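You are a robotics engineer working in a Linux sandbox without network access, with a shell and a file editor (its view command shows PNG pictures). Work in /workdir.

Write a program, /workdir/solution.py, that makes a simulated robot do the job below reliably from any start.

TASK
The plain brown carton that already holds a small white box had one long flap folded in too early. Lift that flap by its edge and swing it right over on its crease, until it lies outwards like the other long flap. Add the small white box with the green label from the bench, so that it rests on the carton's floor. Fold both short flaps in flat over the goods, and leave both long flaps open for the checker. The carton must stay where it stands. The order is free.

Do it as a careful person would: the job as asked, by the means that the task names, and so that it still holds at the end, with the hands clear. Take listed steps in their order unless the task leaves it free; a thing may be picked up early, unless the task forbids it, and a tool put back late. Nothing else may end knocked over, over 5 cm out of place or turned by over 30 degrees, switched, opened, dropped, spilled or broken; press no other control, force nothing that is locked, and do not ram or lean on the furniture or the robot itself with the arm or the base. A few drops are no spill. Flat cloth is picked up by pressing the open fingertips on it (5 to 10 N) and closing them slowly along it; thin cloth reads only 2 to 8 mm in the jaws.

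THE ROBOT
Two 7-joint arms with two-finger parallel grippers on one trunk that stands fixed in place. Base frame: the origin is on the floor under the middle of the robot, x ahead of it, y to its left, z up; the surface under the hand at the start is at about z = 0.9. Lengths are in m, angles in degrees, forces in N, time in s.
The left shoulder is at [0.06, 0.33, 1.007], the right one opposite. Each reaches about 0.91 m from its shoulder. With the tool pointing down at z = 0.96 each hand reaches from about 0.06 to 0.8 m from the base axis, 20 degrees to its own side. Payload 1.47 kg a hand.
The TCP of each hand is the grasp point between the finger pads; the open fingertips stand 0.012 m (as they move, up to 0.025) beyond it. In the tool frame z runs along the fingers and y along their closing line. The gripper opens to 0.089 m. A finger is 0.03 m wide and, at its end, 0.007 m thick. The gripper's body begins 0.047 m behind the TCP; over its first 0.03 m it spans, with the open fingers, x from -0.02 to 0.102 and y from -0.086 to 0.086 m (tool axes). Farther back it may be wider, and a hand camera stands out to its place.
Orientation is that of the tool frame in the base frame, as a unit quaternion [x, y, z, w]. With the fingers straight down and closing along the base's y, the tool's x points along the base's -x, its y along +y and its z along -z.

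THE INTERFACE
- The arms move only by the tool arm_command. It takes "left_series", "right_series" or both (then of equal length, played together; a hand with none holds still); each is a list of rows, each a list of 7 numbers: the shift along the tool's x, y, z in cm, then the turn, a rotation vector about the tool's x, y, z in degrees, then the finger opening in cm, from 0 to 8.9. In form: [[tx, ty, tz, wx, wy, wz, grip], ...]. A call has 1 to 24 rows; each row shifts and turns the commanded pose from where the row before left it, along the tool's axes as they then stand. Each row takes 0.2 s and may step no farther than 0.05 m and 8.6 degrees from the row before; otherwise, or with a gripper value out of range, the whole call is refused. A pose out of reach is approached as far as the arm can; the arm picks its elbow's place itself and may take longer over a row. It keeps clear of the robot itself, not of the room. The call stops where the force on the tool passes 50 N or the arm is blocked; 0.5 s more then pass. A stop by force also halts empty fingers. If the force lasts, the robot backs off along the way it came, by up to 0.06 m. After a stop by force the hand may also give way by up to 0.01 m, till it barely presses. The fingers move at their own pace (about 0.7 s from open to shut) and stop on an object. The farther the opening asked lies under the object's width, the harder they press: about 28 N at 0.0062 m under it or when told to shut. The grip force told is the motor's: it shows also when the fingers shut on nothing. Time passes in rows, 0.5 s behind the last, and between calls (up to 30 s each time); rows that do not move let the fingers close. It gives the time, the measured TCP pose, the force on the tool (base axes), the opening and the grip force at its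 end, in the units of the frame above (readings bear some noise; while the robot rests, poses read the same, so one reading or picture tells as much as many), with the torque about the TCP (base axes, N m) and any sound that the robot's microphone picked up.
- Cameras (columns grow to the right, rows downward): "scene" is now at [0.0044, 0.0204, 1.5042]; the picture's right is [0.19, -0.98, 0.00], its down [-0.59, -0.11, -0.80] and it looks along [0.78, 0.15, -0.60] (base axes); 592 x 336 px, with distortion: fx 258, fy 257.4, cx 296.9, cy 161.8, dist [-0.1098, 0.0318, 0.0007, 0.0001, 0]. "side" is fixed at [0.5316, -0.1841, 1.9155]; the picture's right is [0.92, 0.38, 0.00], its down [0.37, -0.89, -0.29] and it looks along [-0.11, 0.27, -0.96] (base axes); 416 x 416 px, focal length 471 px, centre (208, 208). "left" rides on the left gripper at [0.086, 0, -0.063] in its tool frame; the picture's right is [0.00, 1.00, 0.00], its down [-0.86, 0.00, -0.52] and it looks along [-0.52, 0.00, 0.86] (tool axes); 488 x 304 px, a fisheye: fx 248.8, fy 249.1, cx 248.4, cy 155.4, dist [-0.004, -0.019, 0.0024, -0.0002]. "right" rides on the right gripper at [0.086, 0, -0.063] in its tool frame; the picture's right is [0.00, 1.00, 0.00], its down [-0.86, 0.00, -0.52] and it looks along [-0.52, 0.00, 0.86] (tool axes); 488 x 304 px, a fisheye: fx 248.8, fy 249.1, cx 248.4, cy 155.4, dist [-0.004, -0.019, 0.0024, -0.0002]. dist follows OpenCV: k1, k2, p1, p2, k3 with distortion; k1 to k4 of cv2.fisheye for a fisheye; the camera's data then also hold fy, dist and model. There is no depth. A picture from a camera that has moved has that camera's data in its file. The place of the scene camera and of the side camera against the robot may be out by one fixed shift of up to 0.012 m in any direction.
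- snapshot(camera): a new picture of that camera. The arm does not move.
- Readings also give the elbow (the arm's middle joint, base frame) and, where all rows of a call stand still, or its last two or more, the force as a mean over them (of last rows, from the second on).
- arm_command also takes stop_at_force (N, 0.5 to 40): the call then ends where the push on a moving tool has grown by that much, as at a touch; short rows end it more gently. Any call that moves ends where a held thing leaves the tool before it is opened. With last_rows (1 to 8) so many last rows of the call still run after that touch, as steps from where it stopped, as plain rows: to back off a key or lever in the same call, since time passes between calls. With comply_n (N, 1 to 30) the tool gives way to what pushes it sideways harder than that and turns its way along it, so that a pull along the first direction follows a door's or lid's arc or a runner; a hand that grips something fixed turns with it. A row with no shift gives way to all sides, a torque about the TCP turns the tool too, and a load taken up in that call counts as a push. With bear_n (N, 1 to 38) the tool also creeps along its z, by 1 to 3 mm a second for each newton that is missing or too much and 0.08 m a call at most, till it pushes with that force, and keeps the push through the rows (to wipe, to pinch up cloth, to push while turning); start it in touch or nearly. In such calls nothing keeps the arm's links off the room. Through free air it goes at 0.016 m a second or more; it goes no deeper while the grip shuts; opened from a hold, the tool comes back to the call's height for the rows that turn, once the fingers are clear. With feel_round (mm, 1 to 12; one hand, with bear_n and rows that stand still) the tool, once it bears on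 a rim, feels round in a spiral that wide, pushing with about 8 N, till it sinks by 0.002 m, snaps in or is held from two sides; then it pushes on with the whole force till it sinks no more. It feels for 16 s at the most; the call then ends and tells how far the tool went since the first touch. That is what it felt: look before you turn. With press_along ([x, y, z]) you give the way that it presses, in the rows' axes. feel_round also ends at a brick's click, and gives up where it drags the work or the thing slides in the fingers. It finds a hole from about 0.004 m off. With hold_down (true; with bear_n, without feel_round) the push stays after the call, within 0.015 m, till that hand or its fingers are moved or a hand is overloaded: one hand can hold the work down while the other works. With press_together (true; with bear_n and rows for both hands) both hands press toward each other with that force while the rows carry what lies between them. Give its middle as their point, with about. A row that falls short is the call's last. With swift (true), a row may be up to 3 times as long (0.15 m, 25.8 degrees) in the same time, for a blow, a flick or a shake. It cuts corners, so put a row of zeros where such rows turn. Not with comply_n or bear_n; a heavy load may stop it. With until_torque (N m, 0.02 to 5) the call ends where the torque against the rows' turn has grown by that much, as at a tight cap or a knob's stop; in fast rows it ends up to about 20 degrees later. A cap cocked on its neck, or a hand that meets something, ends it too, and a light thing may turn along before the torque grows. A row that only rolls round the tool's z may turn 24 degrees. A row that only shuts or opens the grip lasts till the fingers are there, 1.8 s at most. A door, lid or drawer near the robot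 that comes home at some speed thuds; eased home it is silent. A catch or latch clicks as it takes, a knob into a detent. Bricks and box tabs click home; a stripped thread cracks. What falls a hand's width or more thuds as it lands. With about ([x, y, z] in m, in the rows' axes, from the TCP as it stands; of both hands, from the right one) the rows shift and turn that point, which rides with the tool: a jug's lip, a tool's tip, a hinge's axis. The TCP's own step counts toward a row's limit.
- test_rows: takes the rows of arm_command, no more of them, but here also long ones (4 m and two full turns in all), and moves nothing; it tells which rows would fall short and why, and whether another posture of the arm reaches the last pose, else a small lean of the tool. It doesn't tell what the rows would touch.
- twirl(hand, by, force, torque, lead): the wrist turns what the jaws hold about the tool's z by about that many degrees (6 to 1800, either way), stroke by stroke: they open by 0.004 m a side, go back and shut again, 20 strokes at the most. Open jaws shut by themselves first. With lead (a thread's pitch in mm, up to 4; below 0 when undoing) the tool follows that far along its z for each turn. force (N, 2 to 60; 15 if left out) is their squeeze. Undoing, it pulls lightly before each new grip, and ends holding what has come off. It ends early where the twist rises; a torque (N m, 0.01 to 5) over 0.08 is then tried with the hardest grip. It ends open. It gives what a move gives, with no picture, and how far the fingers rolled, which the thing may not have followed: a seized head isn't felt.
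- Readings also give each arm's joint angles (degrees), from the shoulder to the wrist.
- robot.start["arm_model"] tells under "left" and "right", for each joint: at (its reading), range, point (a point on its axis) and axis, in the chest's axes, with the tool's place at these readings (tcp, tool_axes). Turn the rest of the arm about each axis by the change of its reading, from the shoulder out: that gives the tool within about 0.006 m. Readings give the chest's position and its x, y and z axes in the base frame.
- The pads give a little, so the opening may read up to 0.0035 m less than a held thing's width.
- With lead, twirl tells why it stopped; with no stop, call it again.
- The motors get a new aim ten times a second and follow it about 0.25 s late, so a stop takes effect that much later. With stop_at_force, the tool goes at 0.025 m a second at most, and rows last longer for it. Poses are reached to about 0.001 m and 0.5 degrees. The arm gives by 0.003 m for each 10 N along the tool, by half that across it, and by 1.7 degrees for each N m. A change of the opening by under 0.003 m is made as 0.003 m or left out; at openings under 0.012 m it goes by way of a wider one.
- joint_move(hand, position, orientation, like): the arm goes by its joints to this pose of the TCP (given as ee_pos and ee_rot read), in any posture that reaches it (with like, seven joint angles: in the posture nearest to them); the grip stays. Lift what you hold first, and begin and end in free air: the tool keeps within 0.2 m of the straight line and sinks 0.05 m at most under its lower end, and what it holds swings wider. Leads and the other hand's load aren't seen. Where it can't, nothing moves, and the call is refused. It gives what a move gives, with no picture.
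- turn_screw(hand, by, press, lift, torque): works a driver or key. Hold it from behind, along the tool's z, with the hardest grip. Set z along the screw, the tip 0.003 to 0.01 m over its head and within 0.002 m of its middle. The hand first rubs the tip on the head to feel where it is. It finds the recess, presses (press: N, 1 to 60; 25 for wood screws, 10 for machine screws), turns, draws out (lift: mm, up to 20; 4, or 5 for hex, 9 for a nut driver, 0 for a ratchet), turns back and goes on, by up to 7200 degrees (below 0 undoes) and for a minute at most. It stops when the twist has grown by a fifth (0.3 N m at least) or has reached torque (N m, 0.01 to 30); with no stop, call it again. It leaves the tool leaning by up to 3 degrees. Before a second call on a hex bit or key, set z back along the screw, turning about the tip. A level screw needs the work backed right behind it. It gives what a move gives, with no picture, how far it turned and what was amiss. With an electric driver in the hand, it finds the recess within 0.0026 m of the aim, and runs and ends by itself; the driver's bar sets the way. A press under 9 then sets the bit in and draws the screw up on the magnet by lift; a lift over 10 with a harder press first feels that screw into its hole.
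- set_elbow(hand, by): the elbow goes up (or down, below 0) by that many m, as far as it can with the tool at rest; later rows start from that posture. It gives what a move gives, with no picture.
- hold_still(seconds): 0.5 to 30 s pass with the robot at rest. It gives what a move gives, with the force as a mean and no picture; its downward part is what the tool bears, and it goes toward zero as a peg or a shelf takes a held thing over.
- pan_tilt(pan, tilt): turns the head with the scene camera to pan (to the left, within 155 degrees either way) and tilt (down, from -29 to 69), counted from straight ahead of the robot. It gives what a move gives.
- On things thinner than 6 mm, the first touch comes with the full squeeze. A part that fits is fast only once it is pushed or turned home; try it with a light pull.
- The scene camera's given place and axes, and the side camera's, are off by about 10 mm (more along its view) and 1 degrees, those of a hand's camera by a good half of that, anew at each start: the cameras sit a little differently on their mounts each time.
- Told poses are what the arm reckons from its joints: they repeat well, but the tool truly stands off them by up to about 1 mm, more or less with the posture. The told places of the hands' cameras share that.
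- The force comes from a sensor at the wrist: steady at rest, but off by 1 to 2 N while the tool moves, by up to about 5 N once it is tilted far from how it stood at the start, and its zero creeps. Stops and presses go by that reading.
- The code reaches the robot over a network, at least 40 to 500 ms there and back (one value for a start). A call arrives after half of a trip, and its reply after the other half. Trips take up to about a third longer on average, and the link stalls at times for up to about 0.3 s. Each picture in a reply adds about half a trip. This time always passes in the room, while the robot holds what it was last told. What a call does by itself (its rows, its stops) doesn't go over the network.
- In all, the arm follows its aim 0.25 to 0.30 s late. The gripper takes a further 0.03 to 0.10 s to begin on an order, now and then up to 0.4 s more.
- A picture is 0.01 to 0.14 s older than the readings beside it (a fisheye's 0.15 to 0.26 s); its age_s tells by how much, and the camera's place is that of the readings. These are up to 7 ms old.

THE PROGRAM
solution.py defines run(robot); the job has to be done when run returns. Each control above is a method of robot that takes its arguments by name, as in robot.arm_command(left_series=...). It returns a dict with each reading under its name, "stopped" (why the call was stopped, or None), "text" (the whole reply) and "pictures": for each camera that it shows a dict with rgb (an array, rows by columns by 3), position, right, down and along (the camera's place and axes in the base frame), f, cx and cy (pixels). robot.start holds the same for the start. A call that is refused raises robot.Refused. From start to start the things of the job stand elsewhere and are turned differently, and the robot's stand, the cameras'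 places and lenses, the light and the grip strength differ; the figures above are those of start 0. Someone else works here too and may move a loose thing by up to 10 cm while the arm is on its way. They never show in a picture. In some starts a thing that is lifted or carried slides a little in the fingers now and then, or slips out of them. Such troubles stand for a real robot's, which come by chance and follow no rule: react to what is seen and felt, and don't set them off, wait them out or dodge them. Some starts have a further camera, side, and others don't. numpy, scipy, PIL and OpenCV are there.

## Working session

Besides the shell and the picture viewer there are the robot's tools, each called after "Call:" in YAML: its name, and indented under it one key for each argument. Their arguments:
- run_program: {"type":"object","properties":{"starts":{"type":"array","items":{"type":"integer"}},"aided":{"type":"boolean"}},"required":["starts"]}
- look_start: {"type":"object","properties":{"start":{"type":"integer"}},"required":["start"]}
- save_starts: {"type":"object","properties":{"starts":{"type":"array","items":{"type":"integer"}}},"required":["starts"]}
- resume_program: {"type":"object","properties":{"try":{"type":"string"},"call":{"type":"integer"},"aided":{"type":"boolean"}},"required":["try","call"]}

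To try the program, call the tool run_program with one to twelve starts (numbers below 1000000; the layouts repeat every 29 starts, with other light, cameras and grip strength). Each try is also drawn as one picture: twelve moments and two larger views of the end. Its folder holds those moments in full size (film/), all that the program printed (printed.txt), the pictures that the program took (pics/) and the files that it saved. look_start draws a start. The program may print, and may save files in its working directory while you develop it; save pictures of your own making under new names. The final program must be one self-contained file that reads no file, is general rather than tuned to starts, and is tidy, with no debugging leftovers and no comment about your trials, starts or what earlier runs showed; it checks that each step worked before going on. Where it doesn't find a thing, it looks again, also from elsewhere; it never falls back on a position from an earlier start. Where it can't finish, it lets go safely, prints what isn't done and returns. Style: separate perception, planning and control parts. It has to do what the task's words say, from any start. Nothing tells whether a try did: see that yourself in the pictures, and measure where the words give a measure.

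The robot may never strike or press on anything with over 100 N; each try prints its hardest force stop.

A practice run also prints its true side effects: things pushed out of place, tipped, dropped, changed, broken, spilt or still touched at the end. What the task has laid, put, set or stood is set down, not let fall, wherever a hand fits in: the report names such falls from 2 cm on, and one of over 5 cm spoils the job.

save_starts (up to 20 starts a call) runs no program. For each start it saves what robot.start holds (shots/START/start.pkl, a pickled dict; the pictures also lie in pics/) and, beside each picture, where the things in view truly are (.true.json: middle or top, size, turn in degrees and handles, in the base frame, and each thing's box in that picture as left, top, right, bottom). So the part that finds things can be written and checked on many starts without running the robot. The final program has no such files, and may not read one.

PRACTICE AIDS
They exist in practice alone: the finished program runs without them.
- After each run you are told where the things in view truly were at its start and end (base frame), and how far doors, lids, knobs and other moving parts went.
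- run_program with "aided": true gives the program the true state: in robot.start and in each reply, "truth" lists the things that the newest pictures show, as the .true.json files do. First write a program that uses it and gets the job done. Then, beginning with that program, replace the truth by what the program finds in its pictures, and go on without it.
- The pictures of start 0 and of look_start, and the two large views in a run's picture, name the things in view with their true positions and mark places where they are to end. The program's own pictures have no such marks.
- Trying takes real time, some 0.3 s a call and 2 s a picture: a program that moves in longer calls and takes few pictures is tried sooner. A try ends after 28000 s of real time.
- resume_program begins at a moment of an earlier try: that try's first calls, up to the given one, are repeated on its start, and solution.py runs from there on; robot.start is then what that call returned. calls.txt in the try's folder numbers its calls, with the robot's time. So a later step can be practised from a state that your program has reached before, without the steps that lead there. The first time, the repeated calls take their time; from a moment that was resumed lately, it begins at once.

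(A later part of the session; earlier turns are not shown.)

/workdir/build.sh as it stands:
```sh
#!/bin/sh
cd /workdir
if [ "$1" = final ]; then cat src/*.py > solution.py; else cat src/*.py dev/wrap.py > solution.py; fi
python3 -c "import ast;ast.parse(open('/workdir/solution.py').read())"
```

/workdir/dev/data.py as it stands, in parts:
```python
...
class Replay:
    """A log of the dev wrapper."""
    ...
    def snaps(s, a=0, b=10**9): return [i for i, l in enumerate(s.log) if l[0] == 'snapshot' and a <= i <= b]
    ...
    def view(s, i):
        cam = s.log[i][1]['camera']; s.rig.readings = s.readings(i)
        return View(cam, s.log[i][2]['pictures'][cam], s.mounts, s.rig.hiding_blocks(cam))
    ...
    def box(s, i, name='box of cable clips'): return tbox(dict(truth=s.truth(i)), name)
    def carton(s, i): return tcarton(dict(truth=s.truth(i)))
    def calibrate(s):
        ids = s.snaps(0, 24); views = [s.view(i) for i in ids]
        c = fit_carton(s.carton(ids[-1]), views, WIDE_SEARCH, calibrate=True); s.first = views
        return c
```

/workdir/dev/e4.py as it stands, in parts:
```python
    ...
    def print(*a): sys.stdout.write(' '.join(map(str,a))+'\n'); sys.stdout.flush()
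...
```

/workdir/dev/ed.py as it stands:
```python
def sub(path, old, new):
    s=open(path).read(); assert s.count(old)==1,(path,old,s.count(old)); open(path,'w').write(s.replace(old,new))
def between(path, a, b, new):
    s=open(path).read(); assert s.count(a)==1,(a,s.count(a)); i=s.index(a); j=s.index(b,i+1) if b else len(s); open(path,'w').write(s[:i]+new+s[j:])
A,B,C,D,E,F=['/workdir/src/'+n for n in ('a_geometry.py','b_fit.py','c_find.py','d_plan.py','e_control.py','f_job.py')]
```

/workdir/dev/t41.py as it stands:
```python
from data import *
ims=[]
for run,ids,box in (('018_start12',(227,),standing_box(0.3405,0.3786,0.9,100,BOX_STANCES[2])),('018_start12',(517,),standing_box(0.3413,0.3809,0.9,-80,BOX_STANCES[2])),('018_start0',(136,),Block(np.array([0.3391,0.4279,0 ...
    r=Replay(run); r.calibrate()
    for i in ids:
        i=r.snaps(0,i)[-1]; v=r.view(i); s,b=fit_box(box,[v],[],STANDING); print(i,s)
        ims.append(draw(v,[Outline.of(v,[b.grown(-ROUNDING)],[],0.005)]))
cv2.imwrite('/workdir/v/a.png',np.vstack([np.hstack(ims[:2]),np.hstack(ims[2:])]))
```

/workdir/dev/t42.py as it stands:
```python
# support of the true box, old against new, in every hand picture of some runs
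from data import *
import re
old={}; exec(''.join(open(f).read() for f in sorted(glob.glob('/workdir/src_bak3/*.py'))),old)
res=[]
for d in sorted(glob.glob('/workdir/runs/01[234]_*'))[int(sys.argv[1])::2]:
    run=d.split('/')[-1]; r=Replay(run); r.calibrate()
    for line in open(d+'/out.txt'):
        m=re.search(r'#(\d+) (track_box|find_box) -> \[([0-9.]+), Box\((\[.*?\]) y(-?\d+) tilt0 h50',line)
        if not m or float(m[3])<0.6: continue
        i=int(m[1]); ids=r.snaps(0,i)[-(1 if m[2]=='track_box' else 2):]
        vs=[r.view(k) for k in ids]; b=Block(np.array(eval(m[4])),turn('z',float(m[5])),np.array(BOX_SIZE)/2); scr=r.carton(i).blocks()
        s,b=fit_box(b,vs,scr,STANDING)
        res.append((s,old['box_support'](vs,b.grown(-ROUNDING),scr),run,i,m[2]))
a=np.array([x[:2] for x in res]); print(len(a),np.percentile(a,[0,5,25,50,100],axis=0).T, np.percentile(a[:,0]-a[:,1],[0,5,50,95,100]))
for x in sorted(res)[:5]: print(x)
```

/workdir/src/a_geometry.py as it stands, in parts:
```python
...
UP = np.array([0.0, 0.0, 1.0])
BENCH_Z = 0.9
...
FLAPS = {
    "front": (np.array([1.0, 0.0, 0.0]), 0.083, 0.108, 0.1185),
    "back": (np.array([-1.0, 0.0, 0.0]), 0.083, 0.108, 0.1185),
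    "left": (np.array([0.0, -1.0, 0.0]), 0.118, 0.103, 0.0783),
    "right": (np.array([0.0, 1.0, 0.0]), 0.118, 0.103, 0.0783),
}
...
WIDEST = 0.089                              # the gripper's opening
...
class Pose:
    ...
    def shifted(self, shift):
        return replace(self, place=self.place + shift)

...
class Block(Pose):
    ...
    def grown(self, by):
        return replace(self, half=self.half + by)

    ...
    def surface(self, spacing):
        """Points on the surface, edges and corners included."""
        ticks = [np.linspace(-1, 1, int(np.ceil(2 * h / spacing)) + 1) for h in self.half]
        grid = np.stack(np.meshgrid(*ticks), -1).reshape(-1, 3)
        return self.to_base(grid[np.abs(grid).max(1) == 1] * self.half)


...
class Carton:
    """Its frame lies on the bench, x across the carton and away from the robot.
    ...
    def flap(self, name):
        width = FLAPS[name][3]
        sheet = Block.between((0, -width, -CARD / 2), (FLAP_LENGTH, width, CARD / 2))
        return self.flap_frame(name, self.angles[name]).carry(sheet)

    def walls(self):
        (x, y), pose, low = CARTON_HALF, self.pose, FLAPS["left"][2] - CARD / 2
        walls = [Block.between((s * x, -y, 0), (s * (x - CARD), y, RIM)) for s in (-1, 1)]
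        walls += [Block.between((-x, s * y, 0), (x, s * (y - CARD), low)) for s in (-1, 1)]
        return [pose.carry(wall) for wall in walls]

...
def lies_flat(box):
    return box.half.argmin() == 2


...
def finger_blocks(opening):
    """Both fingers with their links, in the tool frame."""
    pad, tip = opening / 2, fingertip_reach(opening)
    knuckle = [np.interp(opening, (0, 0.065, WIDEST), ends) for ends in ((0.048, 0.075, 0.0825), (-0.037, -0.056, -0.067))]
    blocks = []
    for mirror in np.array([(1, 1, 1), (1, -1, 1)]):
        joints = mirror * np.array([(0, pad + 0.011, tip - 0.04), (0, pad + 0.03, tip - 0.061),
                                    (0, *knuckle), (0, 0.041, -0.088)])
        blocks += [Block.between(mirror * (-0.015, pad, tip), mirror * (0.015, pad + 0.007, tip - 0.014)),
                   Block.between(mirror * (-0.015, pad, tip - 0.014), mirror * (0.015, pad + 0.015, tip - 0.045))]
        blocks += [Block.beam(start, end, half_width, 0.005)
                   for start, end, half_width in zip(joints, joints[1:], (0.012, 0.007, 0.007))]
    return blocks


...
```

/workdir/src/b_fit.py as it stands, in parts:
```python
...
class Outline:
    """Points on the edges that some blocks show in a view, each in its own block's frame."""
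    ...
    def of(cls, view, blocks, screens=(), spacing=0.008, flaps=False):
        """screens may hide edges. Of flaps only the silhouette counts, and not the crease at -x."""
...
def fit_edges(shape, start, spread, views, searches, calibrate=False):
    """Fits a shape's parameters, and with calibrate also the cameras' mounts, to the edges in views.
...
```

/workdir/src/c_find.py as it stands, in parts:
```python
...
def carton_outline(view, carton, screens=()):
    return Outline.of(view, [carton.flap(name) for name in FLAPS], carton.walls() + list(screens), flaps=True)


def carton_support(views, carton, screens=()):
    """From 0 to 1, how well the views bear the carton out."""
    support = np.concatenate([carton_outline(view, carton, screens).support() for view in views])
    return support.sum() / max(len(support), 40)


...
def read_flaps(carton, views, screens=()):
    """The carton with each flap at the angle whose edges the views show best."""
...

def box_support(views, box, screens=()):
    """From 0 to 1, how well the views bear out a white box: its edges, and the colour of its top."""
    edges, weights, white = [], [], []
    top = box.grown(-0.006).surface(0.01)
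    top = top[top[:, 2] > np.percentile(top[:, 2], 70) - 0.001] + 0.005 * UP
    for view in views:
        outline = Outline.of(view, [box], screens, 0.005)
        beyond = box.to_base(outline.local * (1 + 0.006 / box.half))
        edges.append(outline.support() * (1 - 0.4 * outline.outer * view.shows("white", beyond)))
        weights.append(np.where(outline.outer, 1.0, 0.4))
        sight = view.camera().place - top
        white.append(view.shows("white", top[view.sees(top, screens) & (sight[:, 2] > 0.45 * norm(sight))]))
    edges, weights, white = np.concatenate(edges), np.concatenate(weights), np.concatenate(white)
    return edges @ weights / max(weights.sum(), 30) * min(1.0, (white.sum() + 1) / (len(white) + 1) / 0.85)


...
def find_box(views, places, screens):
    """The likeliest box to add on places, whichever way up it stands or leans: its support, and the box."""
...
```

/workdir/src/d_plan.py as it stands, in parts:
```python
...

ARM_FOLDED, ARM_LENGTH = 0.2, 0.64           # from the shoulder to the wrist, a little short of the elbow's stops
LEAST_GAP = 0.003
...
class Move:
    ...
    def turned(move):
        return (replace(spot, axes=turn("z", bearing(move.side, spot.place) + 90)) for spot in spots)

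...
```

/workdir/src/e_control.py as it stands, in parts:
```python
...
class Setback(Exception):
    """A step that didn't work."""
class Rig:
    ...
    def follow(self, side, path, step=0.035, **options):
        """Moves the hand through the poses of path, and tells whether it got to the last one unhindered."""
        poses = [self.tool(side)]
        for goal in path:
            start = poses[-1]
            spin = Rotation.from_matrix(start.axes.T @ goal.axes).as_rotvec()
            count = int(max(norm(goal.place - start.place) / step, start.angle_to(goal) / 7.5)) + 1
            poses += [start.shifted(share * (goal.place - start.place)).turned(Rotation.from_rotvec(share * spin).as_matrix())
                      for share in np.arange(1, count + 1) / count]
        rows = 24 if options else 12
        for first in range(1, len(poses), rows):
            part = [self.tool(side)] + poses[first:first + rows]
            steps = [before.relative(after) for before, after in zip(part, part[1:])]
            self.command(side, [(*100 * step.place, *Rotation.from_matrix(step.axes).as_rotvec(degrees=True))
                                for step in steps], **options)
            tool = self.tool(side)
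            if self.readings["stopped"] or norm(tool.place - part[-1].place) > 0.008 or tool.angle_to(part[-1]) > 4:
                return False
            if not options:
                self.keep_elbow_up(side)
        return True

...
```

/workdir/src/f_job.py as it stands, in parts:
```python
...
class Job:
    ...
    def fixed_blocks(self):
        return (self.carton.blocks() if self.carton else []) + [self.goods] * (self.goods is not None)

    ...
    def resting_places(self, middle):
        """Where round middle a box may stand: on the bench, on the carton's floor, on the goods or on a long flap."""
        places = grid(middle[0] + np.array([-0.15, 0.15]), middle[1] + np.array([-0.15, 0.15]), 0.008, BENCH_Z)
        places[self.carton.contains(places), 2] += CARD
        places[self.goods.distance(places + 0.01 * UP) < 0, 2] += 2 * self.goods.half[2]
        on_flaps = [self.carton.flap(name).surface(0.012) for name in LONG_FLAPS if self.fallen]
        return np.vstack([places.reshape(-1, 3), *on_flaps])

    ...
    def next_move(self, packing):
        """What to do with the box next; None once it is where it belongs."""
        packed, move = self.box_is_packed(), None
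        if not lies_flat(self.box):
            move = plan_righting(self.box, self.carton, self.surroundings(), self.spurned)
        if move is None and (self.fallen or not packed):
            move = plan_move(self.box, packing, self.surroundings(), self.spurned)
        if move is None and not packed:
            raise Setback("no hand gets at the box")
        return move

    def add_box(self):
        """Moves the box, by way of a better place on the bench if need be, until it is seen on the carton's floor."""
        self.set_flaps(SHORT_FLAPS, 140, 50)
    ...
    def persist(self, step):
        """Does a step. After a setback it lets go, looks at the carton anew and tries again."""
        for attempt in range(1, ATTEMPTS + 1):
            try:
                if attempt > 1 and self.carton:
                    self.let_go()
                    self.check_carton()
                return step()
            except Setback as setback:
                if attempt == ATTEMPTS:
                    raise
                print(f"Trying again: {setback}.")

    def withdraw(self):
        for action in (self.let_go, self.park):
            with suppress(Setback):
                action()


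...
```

```bash
cd /workdir; cat > /tmp/e.py <<'E'
exec(open('/workdir/dev/ed.py').read())
sub(C,'''    top = box.grown(-0.006).surface(0.01)
    top = top[top[:, 2] > np.percentile(top[:, 2], 70) - 0.001] + 0.005 * UP
''','''    top = top_points(box)
''')
sub(C,'''def box_support(''','''def top_points(box):
    """Points on the face that is turned upwards most, clear of its edges."""
    upper = np.abs(box.axes[2]).argmax()
    sheet = replace(box, half=(box.half - 0.006) * (np.arange(3) != upper))
    return sheet.surface(0.01) + box.axes[:, upper] * np.copysign(box.half[upper], box.axes[2, upper])


def box_support(''')
E
python3 /tmp/e.py; timeout 300 python3 -u dev/t41.py
(timeout 500 python3 -u dev/t42.py 0 > /tmp/o0 2>&1 &  timeout 500 python3 -u dev/t42.py 1 > /tmp/o1 2>&1; wait); cat /tmp/o0 /tmp/o1
cat > dev/t43.py <<'E'
# redo each inspect of a run
from data import *
import re
for run in sys.argv[1:]:
    r=Replay(run); r.calibrate(); J=Job.__new__(Job); place=None
    for line in open(f'/workdir/runs/{run}/out.txt'):
        m=re.search(r'> inspect (\[.*\])',line)
        if m: place=np.array(eval(m[1]))
        m=re.search(r'#(\d+) find_box -> \[([0-9.]+), (.*?)\] \(',line)
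        if not m: continue
        i=int(m[1]); vs=[r.view(k) for k in r.snaps(0,i)[-2:]]
        J.carton=r.carton(i); J.goods=r.box(i,'box of wood screws'); J.fallen=False
        s,b=find_box(vs,J.resting_places(place),J.fixed_blocks())
        print(run,i,'old',m[2],m[3],'new %.3f'%s,b and (b.place,round(b.half[2]*2000),round(np.degrees(np.arccos(min(1,b.axes[2,2]))))))
E
timeout 200 python3 -u dev/t43.py 018_start12
```

```text
227 0.8644106218061024
517 0.8502893946699955
136 0.7554948468957945
63 0.7751360339085278
70 [[0.775 0.801 0.857 0.92  0.996]
 [0.7   0.77  0.859 0.913 0.992]] [-0.018 -0.002  0.001  0.048  0.081]
(np.float64(0.7753152089743175), np.float64(0.7463586999183779), '014_start53', 108, 'find_box')
(np.float64(0.7817517922896654), np.float64(0.7003328097036019), '013_start49', 123, 'find_box')
(np.float64(0.7907478231024688), np.float64(0.7788072827474312), '012_start15', 92, 'find_box')
(np.float64(0.7937379939321795), np.float64(0.7469275237525335), '014_start57', 225, 'find_box')
(np.float64(0.809530525744877), np.float64(0.7760862523066789), '014_start55', 291, 'find_box')
56 [[0.752 0.783 0.85  0.896 0.988]
 [0.688 0.732 0.828 0.892 0.988]] [-0.013 -0.004  0.003  0.056  0.1  ]
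(np.float64(0.7519606691393288), np.float64(0.7511230644995274), '013_start50', 105, 'track_box')
(np.float64(0.7668216278856681), np.float64(0.7742093560391564), '014_start47', 155, 'find_box')
(np.float64(0.7694378989313377), np.float64(0.7255769037471772), '013_start50', 150, 'find_box')
(np.float64(0.7871946192402055), np.float64(0.7321638044272349), '012_start7', 114, 'find_box')
(np.float64(0.7878164280434925), np.float64(0.6875242849479971), '014_start54', 115, 'find_box')
018_start12 63 old 0.735 Box([0.2919, 0.3781, 0.925] y109 tilt0 h50) new 0.745 (array([0.291, 0.378, 0.925]), 50, 0)
018_start12 100 old 0.933 Box([0.3418, 0.3804, 0.945] y110 tilt0 h90) new 0.941 (array([0.341, 0.38 , 0.945]), 90, 0)
018_start12 134 old 0.933 Box([0.3418, 0.3805, 0.945] y110 tilt0 h90) new 0.932 (array([0.341, 0.38 , 0.945]), 90, 0)
018_start12 169 old 0.796 Box([0.3416, 0.3812, 0.945] y10 tilt0 h90) new 0.862 (array([0.341, 0.381, 0.945]), 90, 0)
018_start12 227 old 0.535 Box([0.3405, 0.3782, 0.9325] y99 tilt0 h65) new 0.780 (array([0.34 , 0.378, 0.932]), 65, 0)
018_start12 233 old 0.583 Box([0.3387, 0.3827, 0.9517] y10 tilt9 h90) new 0.777 (array([0.34 , 0.378, 0.932]), 65, 0)
018_start12 240 old 0.493 Box([0.74, 0.2646, 0.925] y39 tilt0 h50) new 0.555 (array([0.737, 0.268, 0.946]), 50, 12)
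018_start12 249 old 0.343 Box([0.5104, -0.574, 0.9325] y166 tilt0 h65) new 0.335 (array([ 0.51 , -0.572,  0.932]), 65, 0)
018_start12 268 old 0.507 Box([0.3405, 0.3784, 0.9325] y99 tilt0 h65) new 0.717 (array([0.34 , 0.378, 0.932]), 65, 0)
018_start12 275 old 0.534 Box([0.7379, 0.2672, 0.9454] y39 tilt11 h50) new 0.543 (array([0.737, 0.267, 0.946]), 50, 11)
018_start12 284 old 0.359 Box([0.3639, -0.6413, 0.9325] y169 tilt0 h65) new 0.412 (array([ 0.36 , -0.632,  0.932]), 65, 0)
018_start12 302 old 0.333 Box([0.5947, -0.4078, 0.9325] y146 tilt0 h65) new 0.361 (array([ 0.595, -0.409,  0.932]), 65, 0)
018_start12 311 old 0.509 Box([0.7389, 0.2676, 0.9413] y39 tilt10 h50) new 0.416 (array([0.717, 0.249, 0.932]), 50, 9)
018_start12 318 old 0.607 Box([0.3386, 0.3823, 0.952] y10 tilt9 h90) new 0.780 (array([0.34 , 0.378, 0.932]), 65, 0)
018_start12 349 old 0.564 Box([0.3403, 0.3788, 0.9325] y100 tilt0 h65) new 0.781 (array([0.34 , 0.379, 0.932]), 65, 0)
018_start12 355 old 0.566 Box([0.3403, 0.3787, 0.9325] y100 tilt0 h65) new 0.757 (array([0.34 , 0.379, 0.932]), 65, 0)
018_start12 362 old 0.482 Box([0.7446, 0.2585, 0.9325] y39 tilt0 h65) new 0.478 (array([0.744, 0.258, 0.932]), 65, 0)
018_start12 370 old 0.408 Box([0.1999, 0.3307, 0.9325] y180 tilt0 h65) new 0.355 (array([0.22 , 0.348, 0.945]), 90, 0)
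018_start12 388 old 0.571 Box([0.3389, 0.3823, 0.9513] y9 tilt9 h90) new 0.752 (array([0.34 , 0.379, 0.932]), 65, 0)
018_start12 395 old 0.478 Box([0.7414, 0.2631, 0.9539] y38 tilt12 h65) new 0.473 (array([0.744, 0.258, 0.932]), 65, 0)
018_start12 406 old 0.287 Box([0.0122, 0.4587, 0.925] y-0 tilt0 h50) new 0.296 (array([0.105, 0.371, 0.925]), 50, 0)
018_start12 425 old 0.307 Box([0.6048, -0.4185, 0.9325] y141 tilt0 h65) new 0.341 (array([ 0.609, -0.419,  0.932]), 65, 0)
018_start12 435 old 0.553 Box([0.3402, 0.3787, 0.9325] y100 tilt0 h65) new 0.761 (array([0.34 , 0.379, 0.932]), 65, 0)
018_start12 442 old 0.436 Box([0.7372, 0.2662, 0.9474] y39 tilt12 h50) new 0.364 (array([0.745, 0.259, 0.932]), 65, 0)
018_start12 449 old 0.619 Box([0.3406, 0.3783, 0.9325] y100 tilt0 h65) new 0.869 (array([0.34 , 0.378, 0.932]), 65, 0)
018_start12 455 old 0.419 Box([0.215, 0.2927, 0.9331] y90 tilt10 h65) new 0.434 (array([0.218, 0.293, 0.932]), 65, 0)
018_start12 465 old 0.383 Box([0.4928, -0.1862, 0.989] y91 tilt0 h50) new 0.381 (array([ 0.494, -0.187,  0.989]), 50, 0)
018_start12 471 old 0.576 Box([0.2102, -0.2891, 0.925] y90 tilt0 h50) new 0.592 (array([ 0.21 , -0.289,  0.925]), 50, 0)
018_start12 481 old 0.465 Box([0.7051, 0.2421, 0.9325] y38 tilt0 h65) new 0.464 (array([0.704, 0.242, 0.932]), 65, 0)
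018_start12 487 old 0.360 Box([0.6811, 0.2284, 0.945] y144 tilt0 h90) new 0.360 (array([0.698, 0.243, 0.932]), 65, 0)
018_start12 497 old 0.523 Box([0.5325, -0.1676, 0.989] y91 tilt0 h50) new 0.495 (array([ 0.52 , -0.176,  0.989]), 50, 0)
018_start12 503 old 0.423 Box([0.5456, -0.2113, 0.9991] y-1 tilt15 h50) new 0.386 (array([ 0.537, -0.226,  1.009]), 90, 0)
018_start12 546 old 0.547 Box([0.3406, 0.3786, 0.9325] y100 tilt0 h65) new 0.759 (array([0.34 , 0.379, 0.932]), 65, 0)
018_start12 552 old 0.564 Box([0.3403, 0.3783, 0.9325] y100 tilt0 h65) new 0.779 (array([0.34 , 0.378, 0.932]), 65, 0)
018_start12 559 old 0.506 Box([0.7411, 0.2631, 0.9541] y38 tilt12 h65) new 0.509 (array([0.74 , 0.263, 0.954]), 65, 12)
018_start12 570 old 0.638 Box([0.3415, 0.3795, 0.9325] y99 tilt0 h65) new 0.831 (array([0.341, 0.379, 0.932]), 65, 0)
018_start12 609 old 0.867 Box([0.3414, 0.3794, 0.945] y11 tilt0 h90) new 0.886 (array([0.341, 0.379, 0.945]), 90, 0)
018_start12 640 old 0.887 Box([0.3414, 0.3794, 0.945] y10 tilt0 h90) new 0.901 (array([0.341, 0.379, 0.945]), 90, 0)
018_start12 675 old 0.925 Box([0.3431, 0.3803, 0.945] y100 tilt0 h90) new 0.925 (array([0.342, 0.38 , 0.945]), 90, 0)
018_start12 714 old 0.818 Box([0.3423, 0.3803, 0.925] y100 tilt0 h50) new 0.827 (array([0.342, 0.38 , 0.925]), 50, 0)
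018_start12 777 old 0.780 Box([0.5232, -0.0755, 0.929] y128 tilt0 h50) new 0.743 (array([ 0.524, -0.076,  0.929]), 50, 0)
```

```bash
cd /workdir; df -h . | tail -1; ./build.sh final; awk 'length>120{print FILENAME": "FNR": "length}' src/*.py; python3 - <<'E'
import re,ast
s=open('/workdir/solution.py').read()
t=ast.parse(s)
names=set()
for n in ast.walk(t):
    if isinstance(n,(ast.FunctionDef,ast.ClassDef)): names.add(n.name)
for n in t.body:
    if isinstance(n,ast.Assign):
        for x in ast.walk(n.targets[0]):
            if isinstance(x,ast.Name): names.add(x.id)
    if isinstance(n,(ast.Import,ast.ImportFrom)):
        for a in n.names: names.add(a.asname or a.name)
print([n for n in names if len(re.findall(r'\b'+n+r'\b',s))<2])
# unused args / locals
for f in ast.walk(t):
    if isinstance(f,ast.FunctionDef):
        loads={x.id for x in ast.walk(f) if isinstance(x,ast.Name) and isinstance(x.ctx,ast.Load)}
        stores={x.id for x in ast.walk(f) if isinstance(x,ast.Name) and isinstance(x.ctx,ast.Store)}|{a.arg for a in f.args.args}
        u=stores-loads-{'_','self'}
        if u: print(f.name,u)
E
grep -n "screens=()\|screens)" src/c_find.py | head -20; grep -n "carton_support(\|fit_carton(\|read_flaps(" src/*.py; python3 -m pyflakes solution.py 2>&1 | head -3
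```

```text
/dev/vda        252G  3.9G   78G   5% /
src/a_geometry.py: 204: 123
src/e_control.py: 49: 126
['run']
23:def carton_outline(view, carton, screens=()):
24:    return Outline.of(view, [carton.flap(name) for name in FLAPS], carton.walls() + list(screens), flaps=True)
27:def carton_support(views, carton, screens=()):
29:    support = np.concatenate([carton_outline(view, carton, screens).support() for view in views])
33:def fit_carton(carton, views, searches, calibrate=False, screens=()):
39:        return [moved.flap(name) for name in FLAPS], dict(screens=moved.walls() + list(screens), flaps=True)
45:def read_flaps(carton, views, screens=()):
48:        others = [carton.flap(other) for other in FLAPS if other != name] + carton.walls() + list(screens)
102:def box_support(views, box, screens=()):
112:        white.append(view.shows("white", top[view.sees(top, screens) & (sight[:, 2] > 0.45 * norm(sight))]))
117:def explained(view, box, screens):
124:def label_of(view, box, screens):
127:    return (view.shows("green", skin) > 0.5) & view.sees(skin, list(screens) + [box.grown(-0.001)])
130:def lid_behind(views, box, screens):
133:    ahead = sum(box.to_local(skin[label_of(view, box, screens)])[:, 0].sum() for view in views)
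142:    return box_support(views, nudged(shown, nudge), screens), nudged(guess, nudge * (freedom > 0.001))
157:        green = label_of(view, box, screens)
169:    return max(options, key=lambda box: explained(view, box, screens) + 600 * likeness(box) + lead * (box is steady))
172:def find_boxes(views, places, sizes, screens):
177:        likely = places[sum(view.sees(top, screens) * (view.shows("white", top) - 0.4) for view in views) > 0.3]
src/c_find.py:27:def carton_support(views, carton, screens=()):
src/c_find.py:33:def fit_carton(carton, views, searches, calibrate=False, screens=()):
src/c_find.py:45:def read_flaps(carton, views, screens=()):
src/c_find.py:76:        carton = fit_carton(guess, views, WIDE_SEARCH, calibrate=True)
src/c_find.py:77:        results.append((carton_support(views, carton), carton))
src/f_job.py:73:            carton = fit_carton(carton, views, WIDE_SEARCH, calibrate=True)
src/f_job.py:74:            if carton_support(views, carton) > LIKELY:
src/f_job.py:82:        carton = fit_carton(read_flaps(self.carton, views), views, NEAR_SEARCH)
src/f_job.py:83:        if carton_support(views, carton) < SURE:
src/f_job.py:84:            shifted = fit_carton(read_flaps(fit_carton(self.carton, views, WIDE_SEARCH), views), views, NEAR_SEARCH)
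src/f_job.py:85:            carton = max(carton, shifted, key=lambda fitted: carton_support(views, fitted))
src/f_job.py:86:        if carton_support(views, carton) < LIKELY:
python3.13: No module named pyflakes
```

```bash
cd /workdir; cat > /tmp/e.py <<'E'
exec(open('/workdir/dev/ed.py').read())
between(C,'def carton_outline(','def read_flaps(','''def carton_support(views, carton):
    """From 0 to 1, how well the views bear the carton out."""
    flaps = [carton.flap(name) for name in FLAPS]
    support = np.concatenate([Outline.of(view, flaps, carton.walls(), flaps=True).support() for view in views])
    return support.sum() / max(len(support), 40)


def fit_carton(carton, views, searches, calibrate=False):
    def unpack(values):
        return Carton(np.array([values[0], values[1], BENCH_Z]), values[2], dict(zip(FLAPS, values[3:])))

    def shape(values):
        moved = unpack(values)
        return [moved.flap(name) for name in FLAPS], dict(screens=moved.walls(), flaps=True)

    start = np.array([*carton.place[:2], carton.yaw] + [carton.angles[name] for name in FLAPS])
    return unpack(fit_edges(shape, start, [0.02, 0.02, 5, 4, 4, 4, 4], views, searches, calibrate))


''')
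sub(C,'def read_flaps(carton, views, screens=()):','def read_flaps(carton, views):')
sub(C,'if other != name] + carton.walls() + list(screens)','if other != name] + carton.walls()')
sub(C,'def box_support(views, box, screens=()):','def box_support(views, box, screens):')
sub(A,'''    knuckle = [np.interp(opening, (0, 0.065, WIDEST), ends) for ends in ((0.048, 0.075, 0.0825), (-0.037, -0.056, -0.067))]
''','''    knuckle = [np.interp(opening, (0, 0.065, WIDEST), track)
               for track in ((0.048, 0.075, 0.0825), (-0.037, -0.056, -0.067))]
''')
sub(E,'''            poses += [start.shifted(share * (goal.place - start.place)).turned(Rotation.from_rotvec(share * spin).as_matrix())
                      for share in np.arange(1, count + 1) / count]
''','''            for share in np.arange(1, count + 1) / count:
                shift, turning = share * (goal.place - start.place), Rotation.from_rotvec(share * spin).as_matrix()
                poses.append(start.shifted(shift).turned(turning))
''')
sub(D,'ARM_FOLDED, ARM_LENGTH = 0.2, 0.64           #','ARM_FOLDED, ARM_LENGTH = 0.2, 0.64          #')
sub(F,'''            raise Setback("no hand gets at the box")
        return move
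''','''            raise Setback("no hand gets at the box")
        if move is None and not lies_flat(self.box):
            print("The box lies toppled on the carton's floor, and no hand gets at it to right it.")
        return move
''')
sub(F,'''    except Setback as setback:
        print(f"Not done: {', '.join(name for name, _ in steps)} ({setback}).")
    job.withdraw()''','''    except Setback as setback:
        print(f"Not done: {', '.join(name for name, _ in steps)} ({setback}).")
    finally:
        job.withdraw()''')
E
python3 /tmp/e.py; ./build.sh; sed -n 40,60p src/c_find.py
```

```text
def read_flaps(carton, views):
    """The carton with each flap at the angle whose edges the views show best."""
    for name in FLAPS:
        others = [carton.flap(other) for other in FLAPS if other != name] + carton.walls()

        def merit(angle):
            flap = replace(carton, angles={name: angle}).flap(name)
            return sum(np.sum(Outline.of(view, [flap], others, 0.012, flaps=True).support(0.002) - 0.45)
                       for view in views)

        best = max([carton.angles[name], *np.arange(0, 191, 3.0)], key=merit)
        carton = replace(carton, angles={**carton.angles, name: best})
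    return carton


def find_carton(views, angle_sets):
    """Searches the bench for a carton whose flaps stand about as in one of angle_sets."""
    places = grid((0.3, 0.85), (-0.55, 0.55), 0.012).reshape(-1, 3)
    scored = []
```

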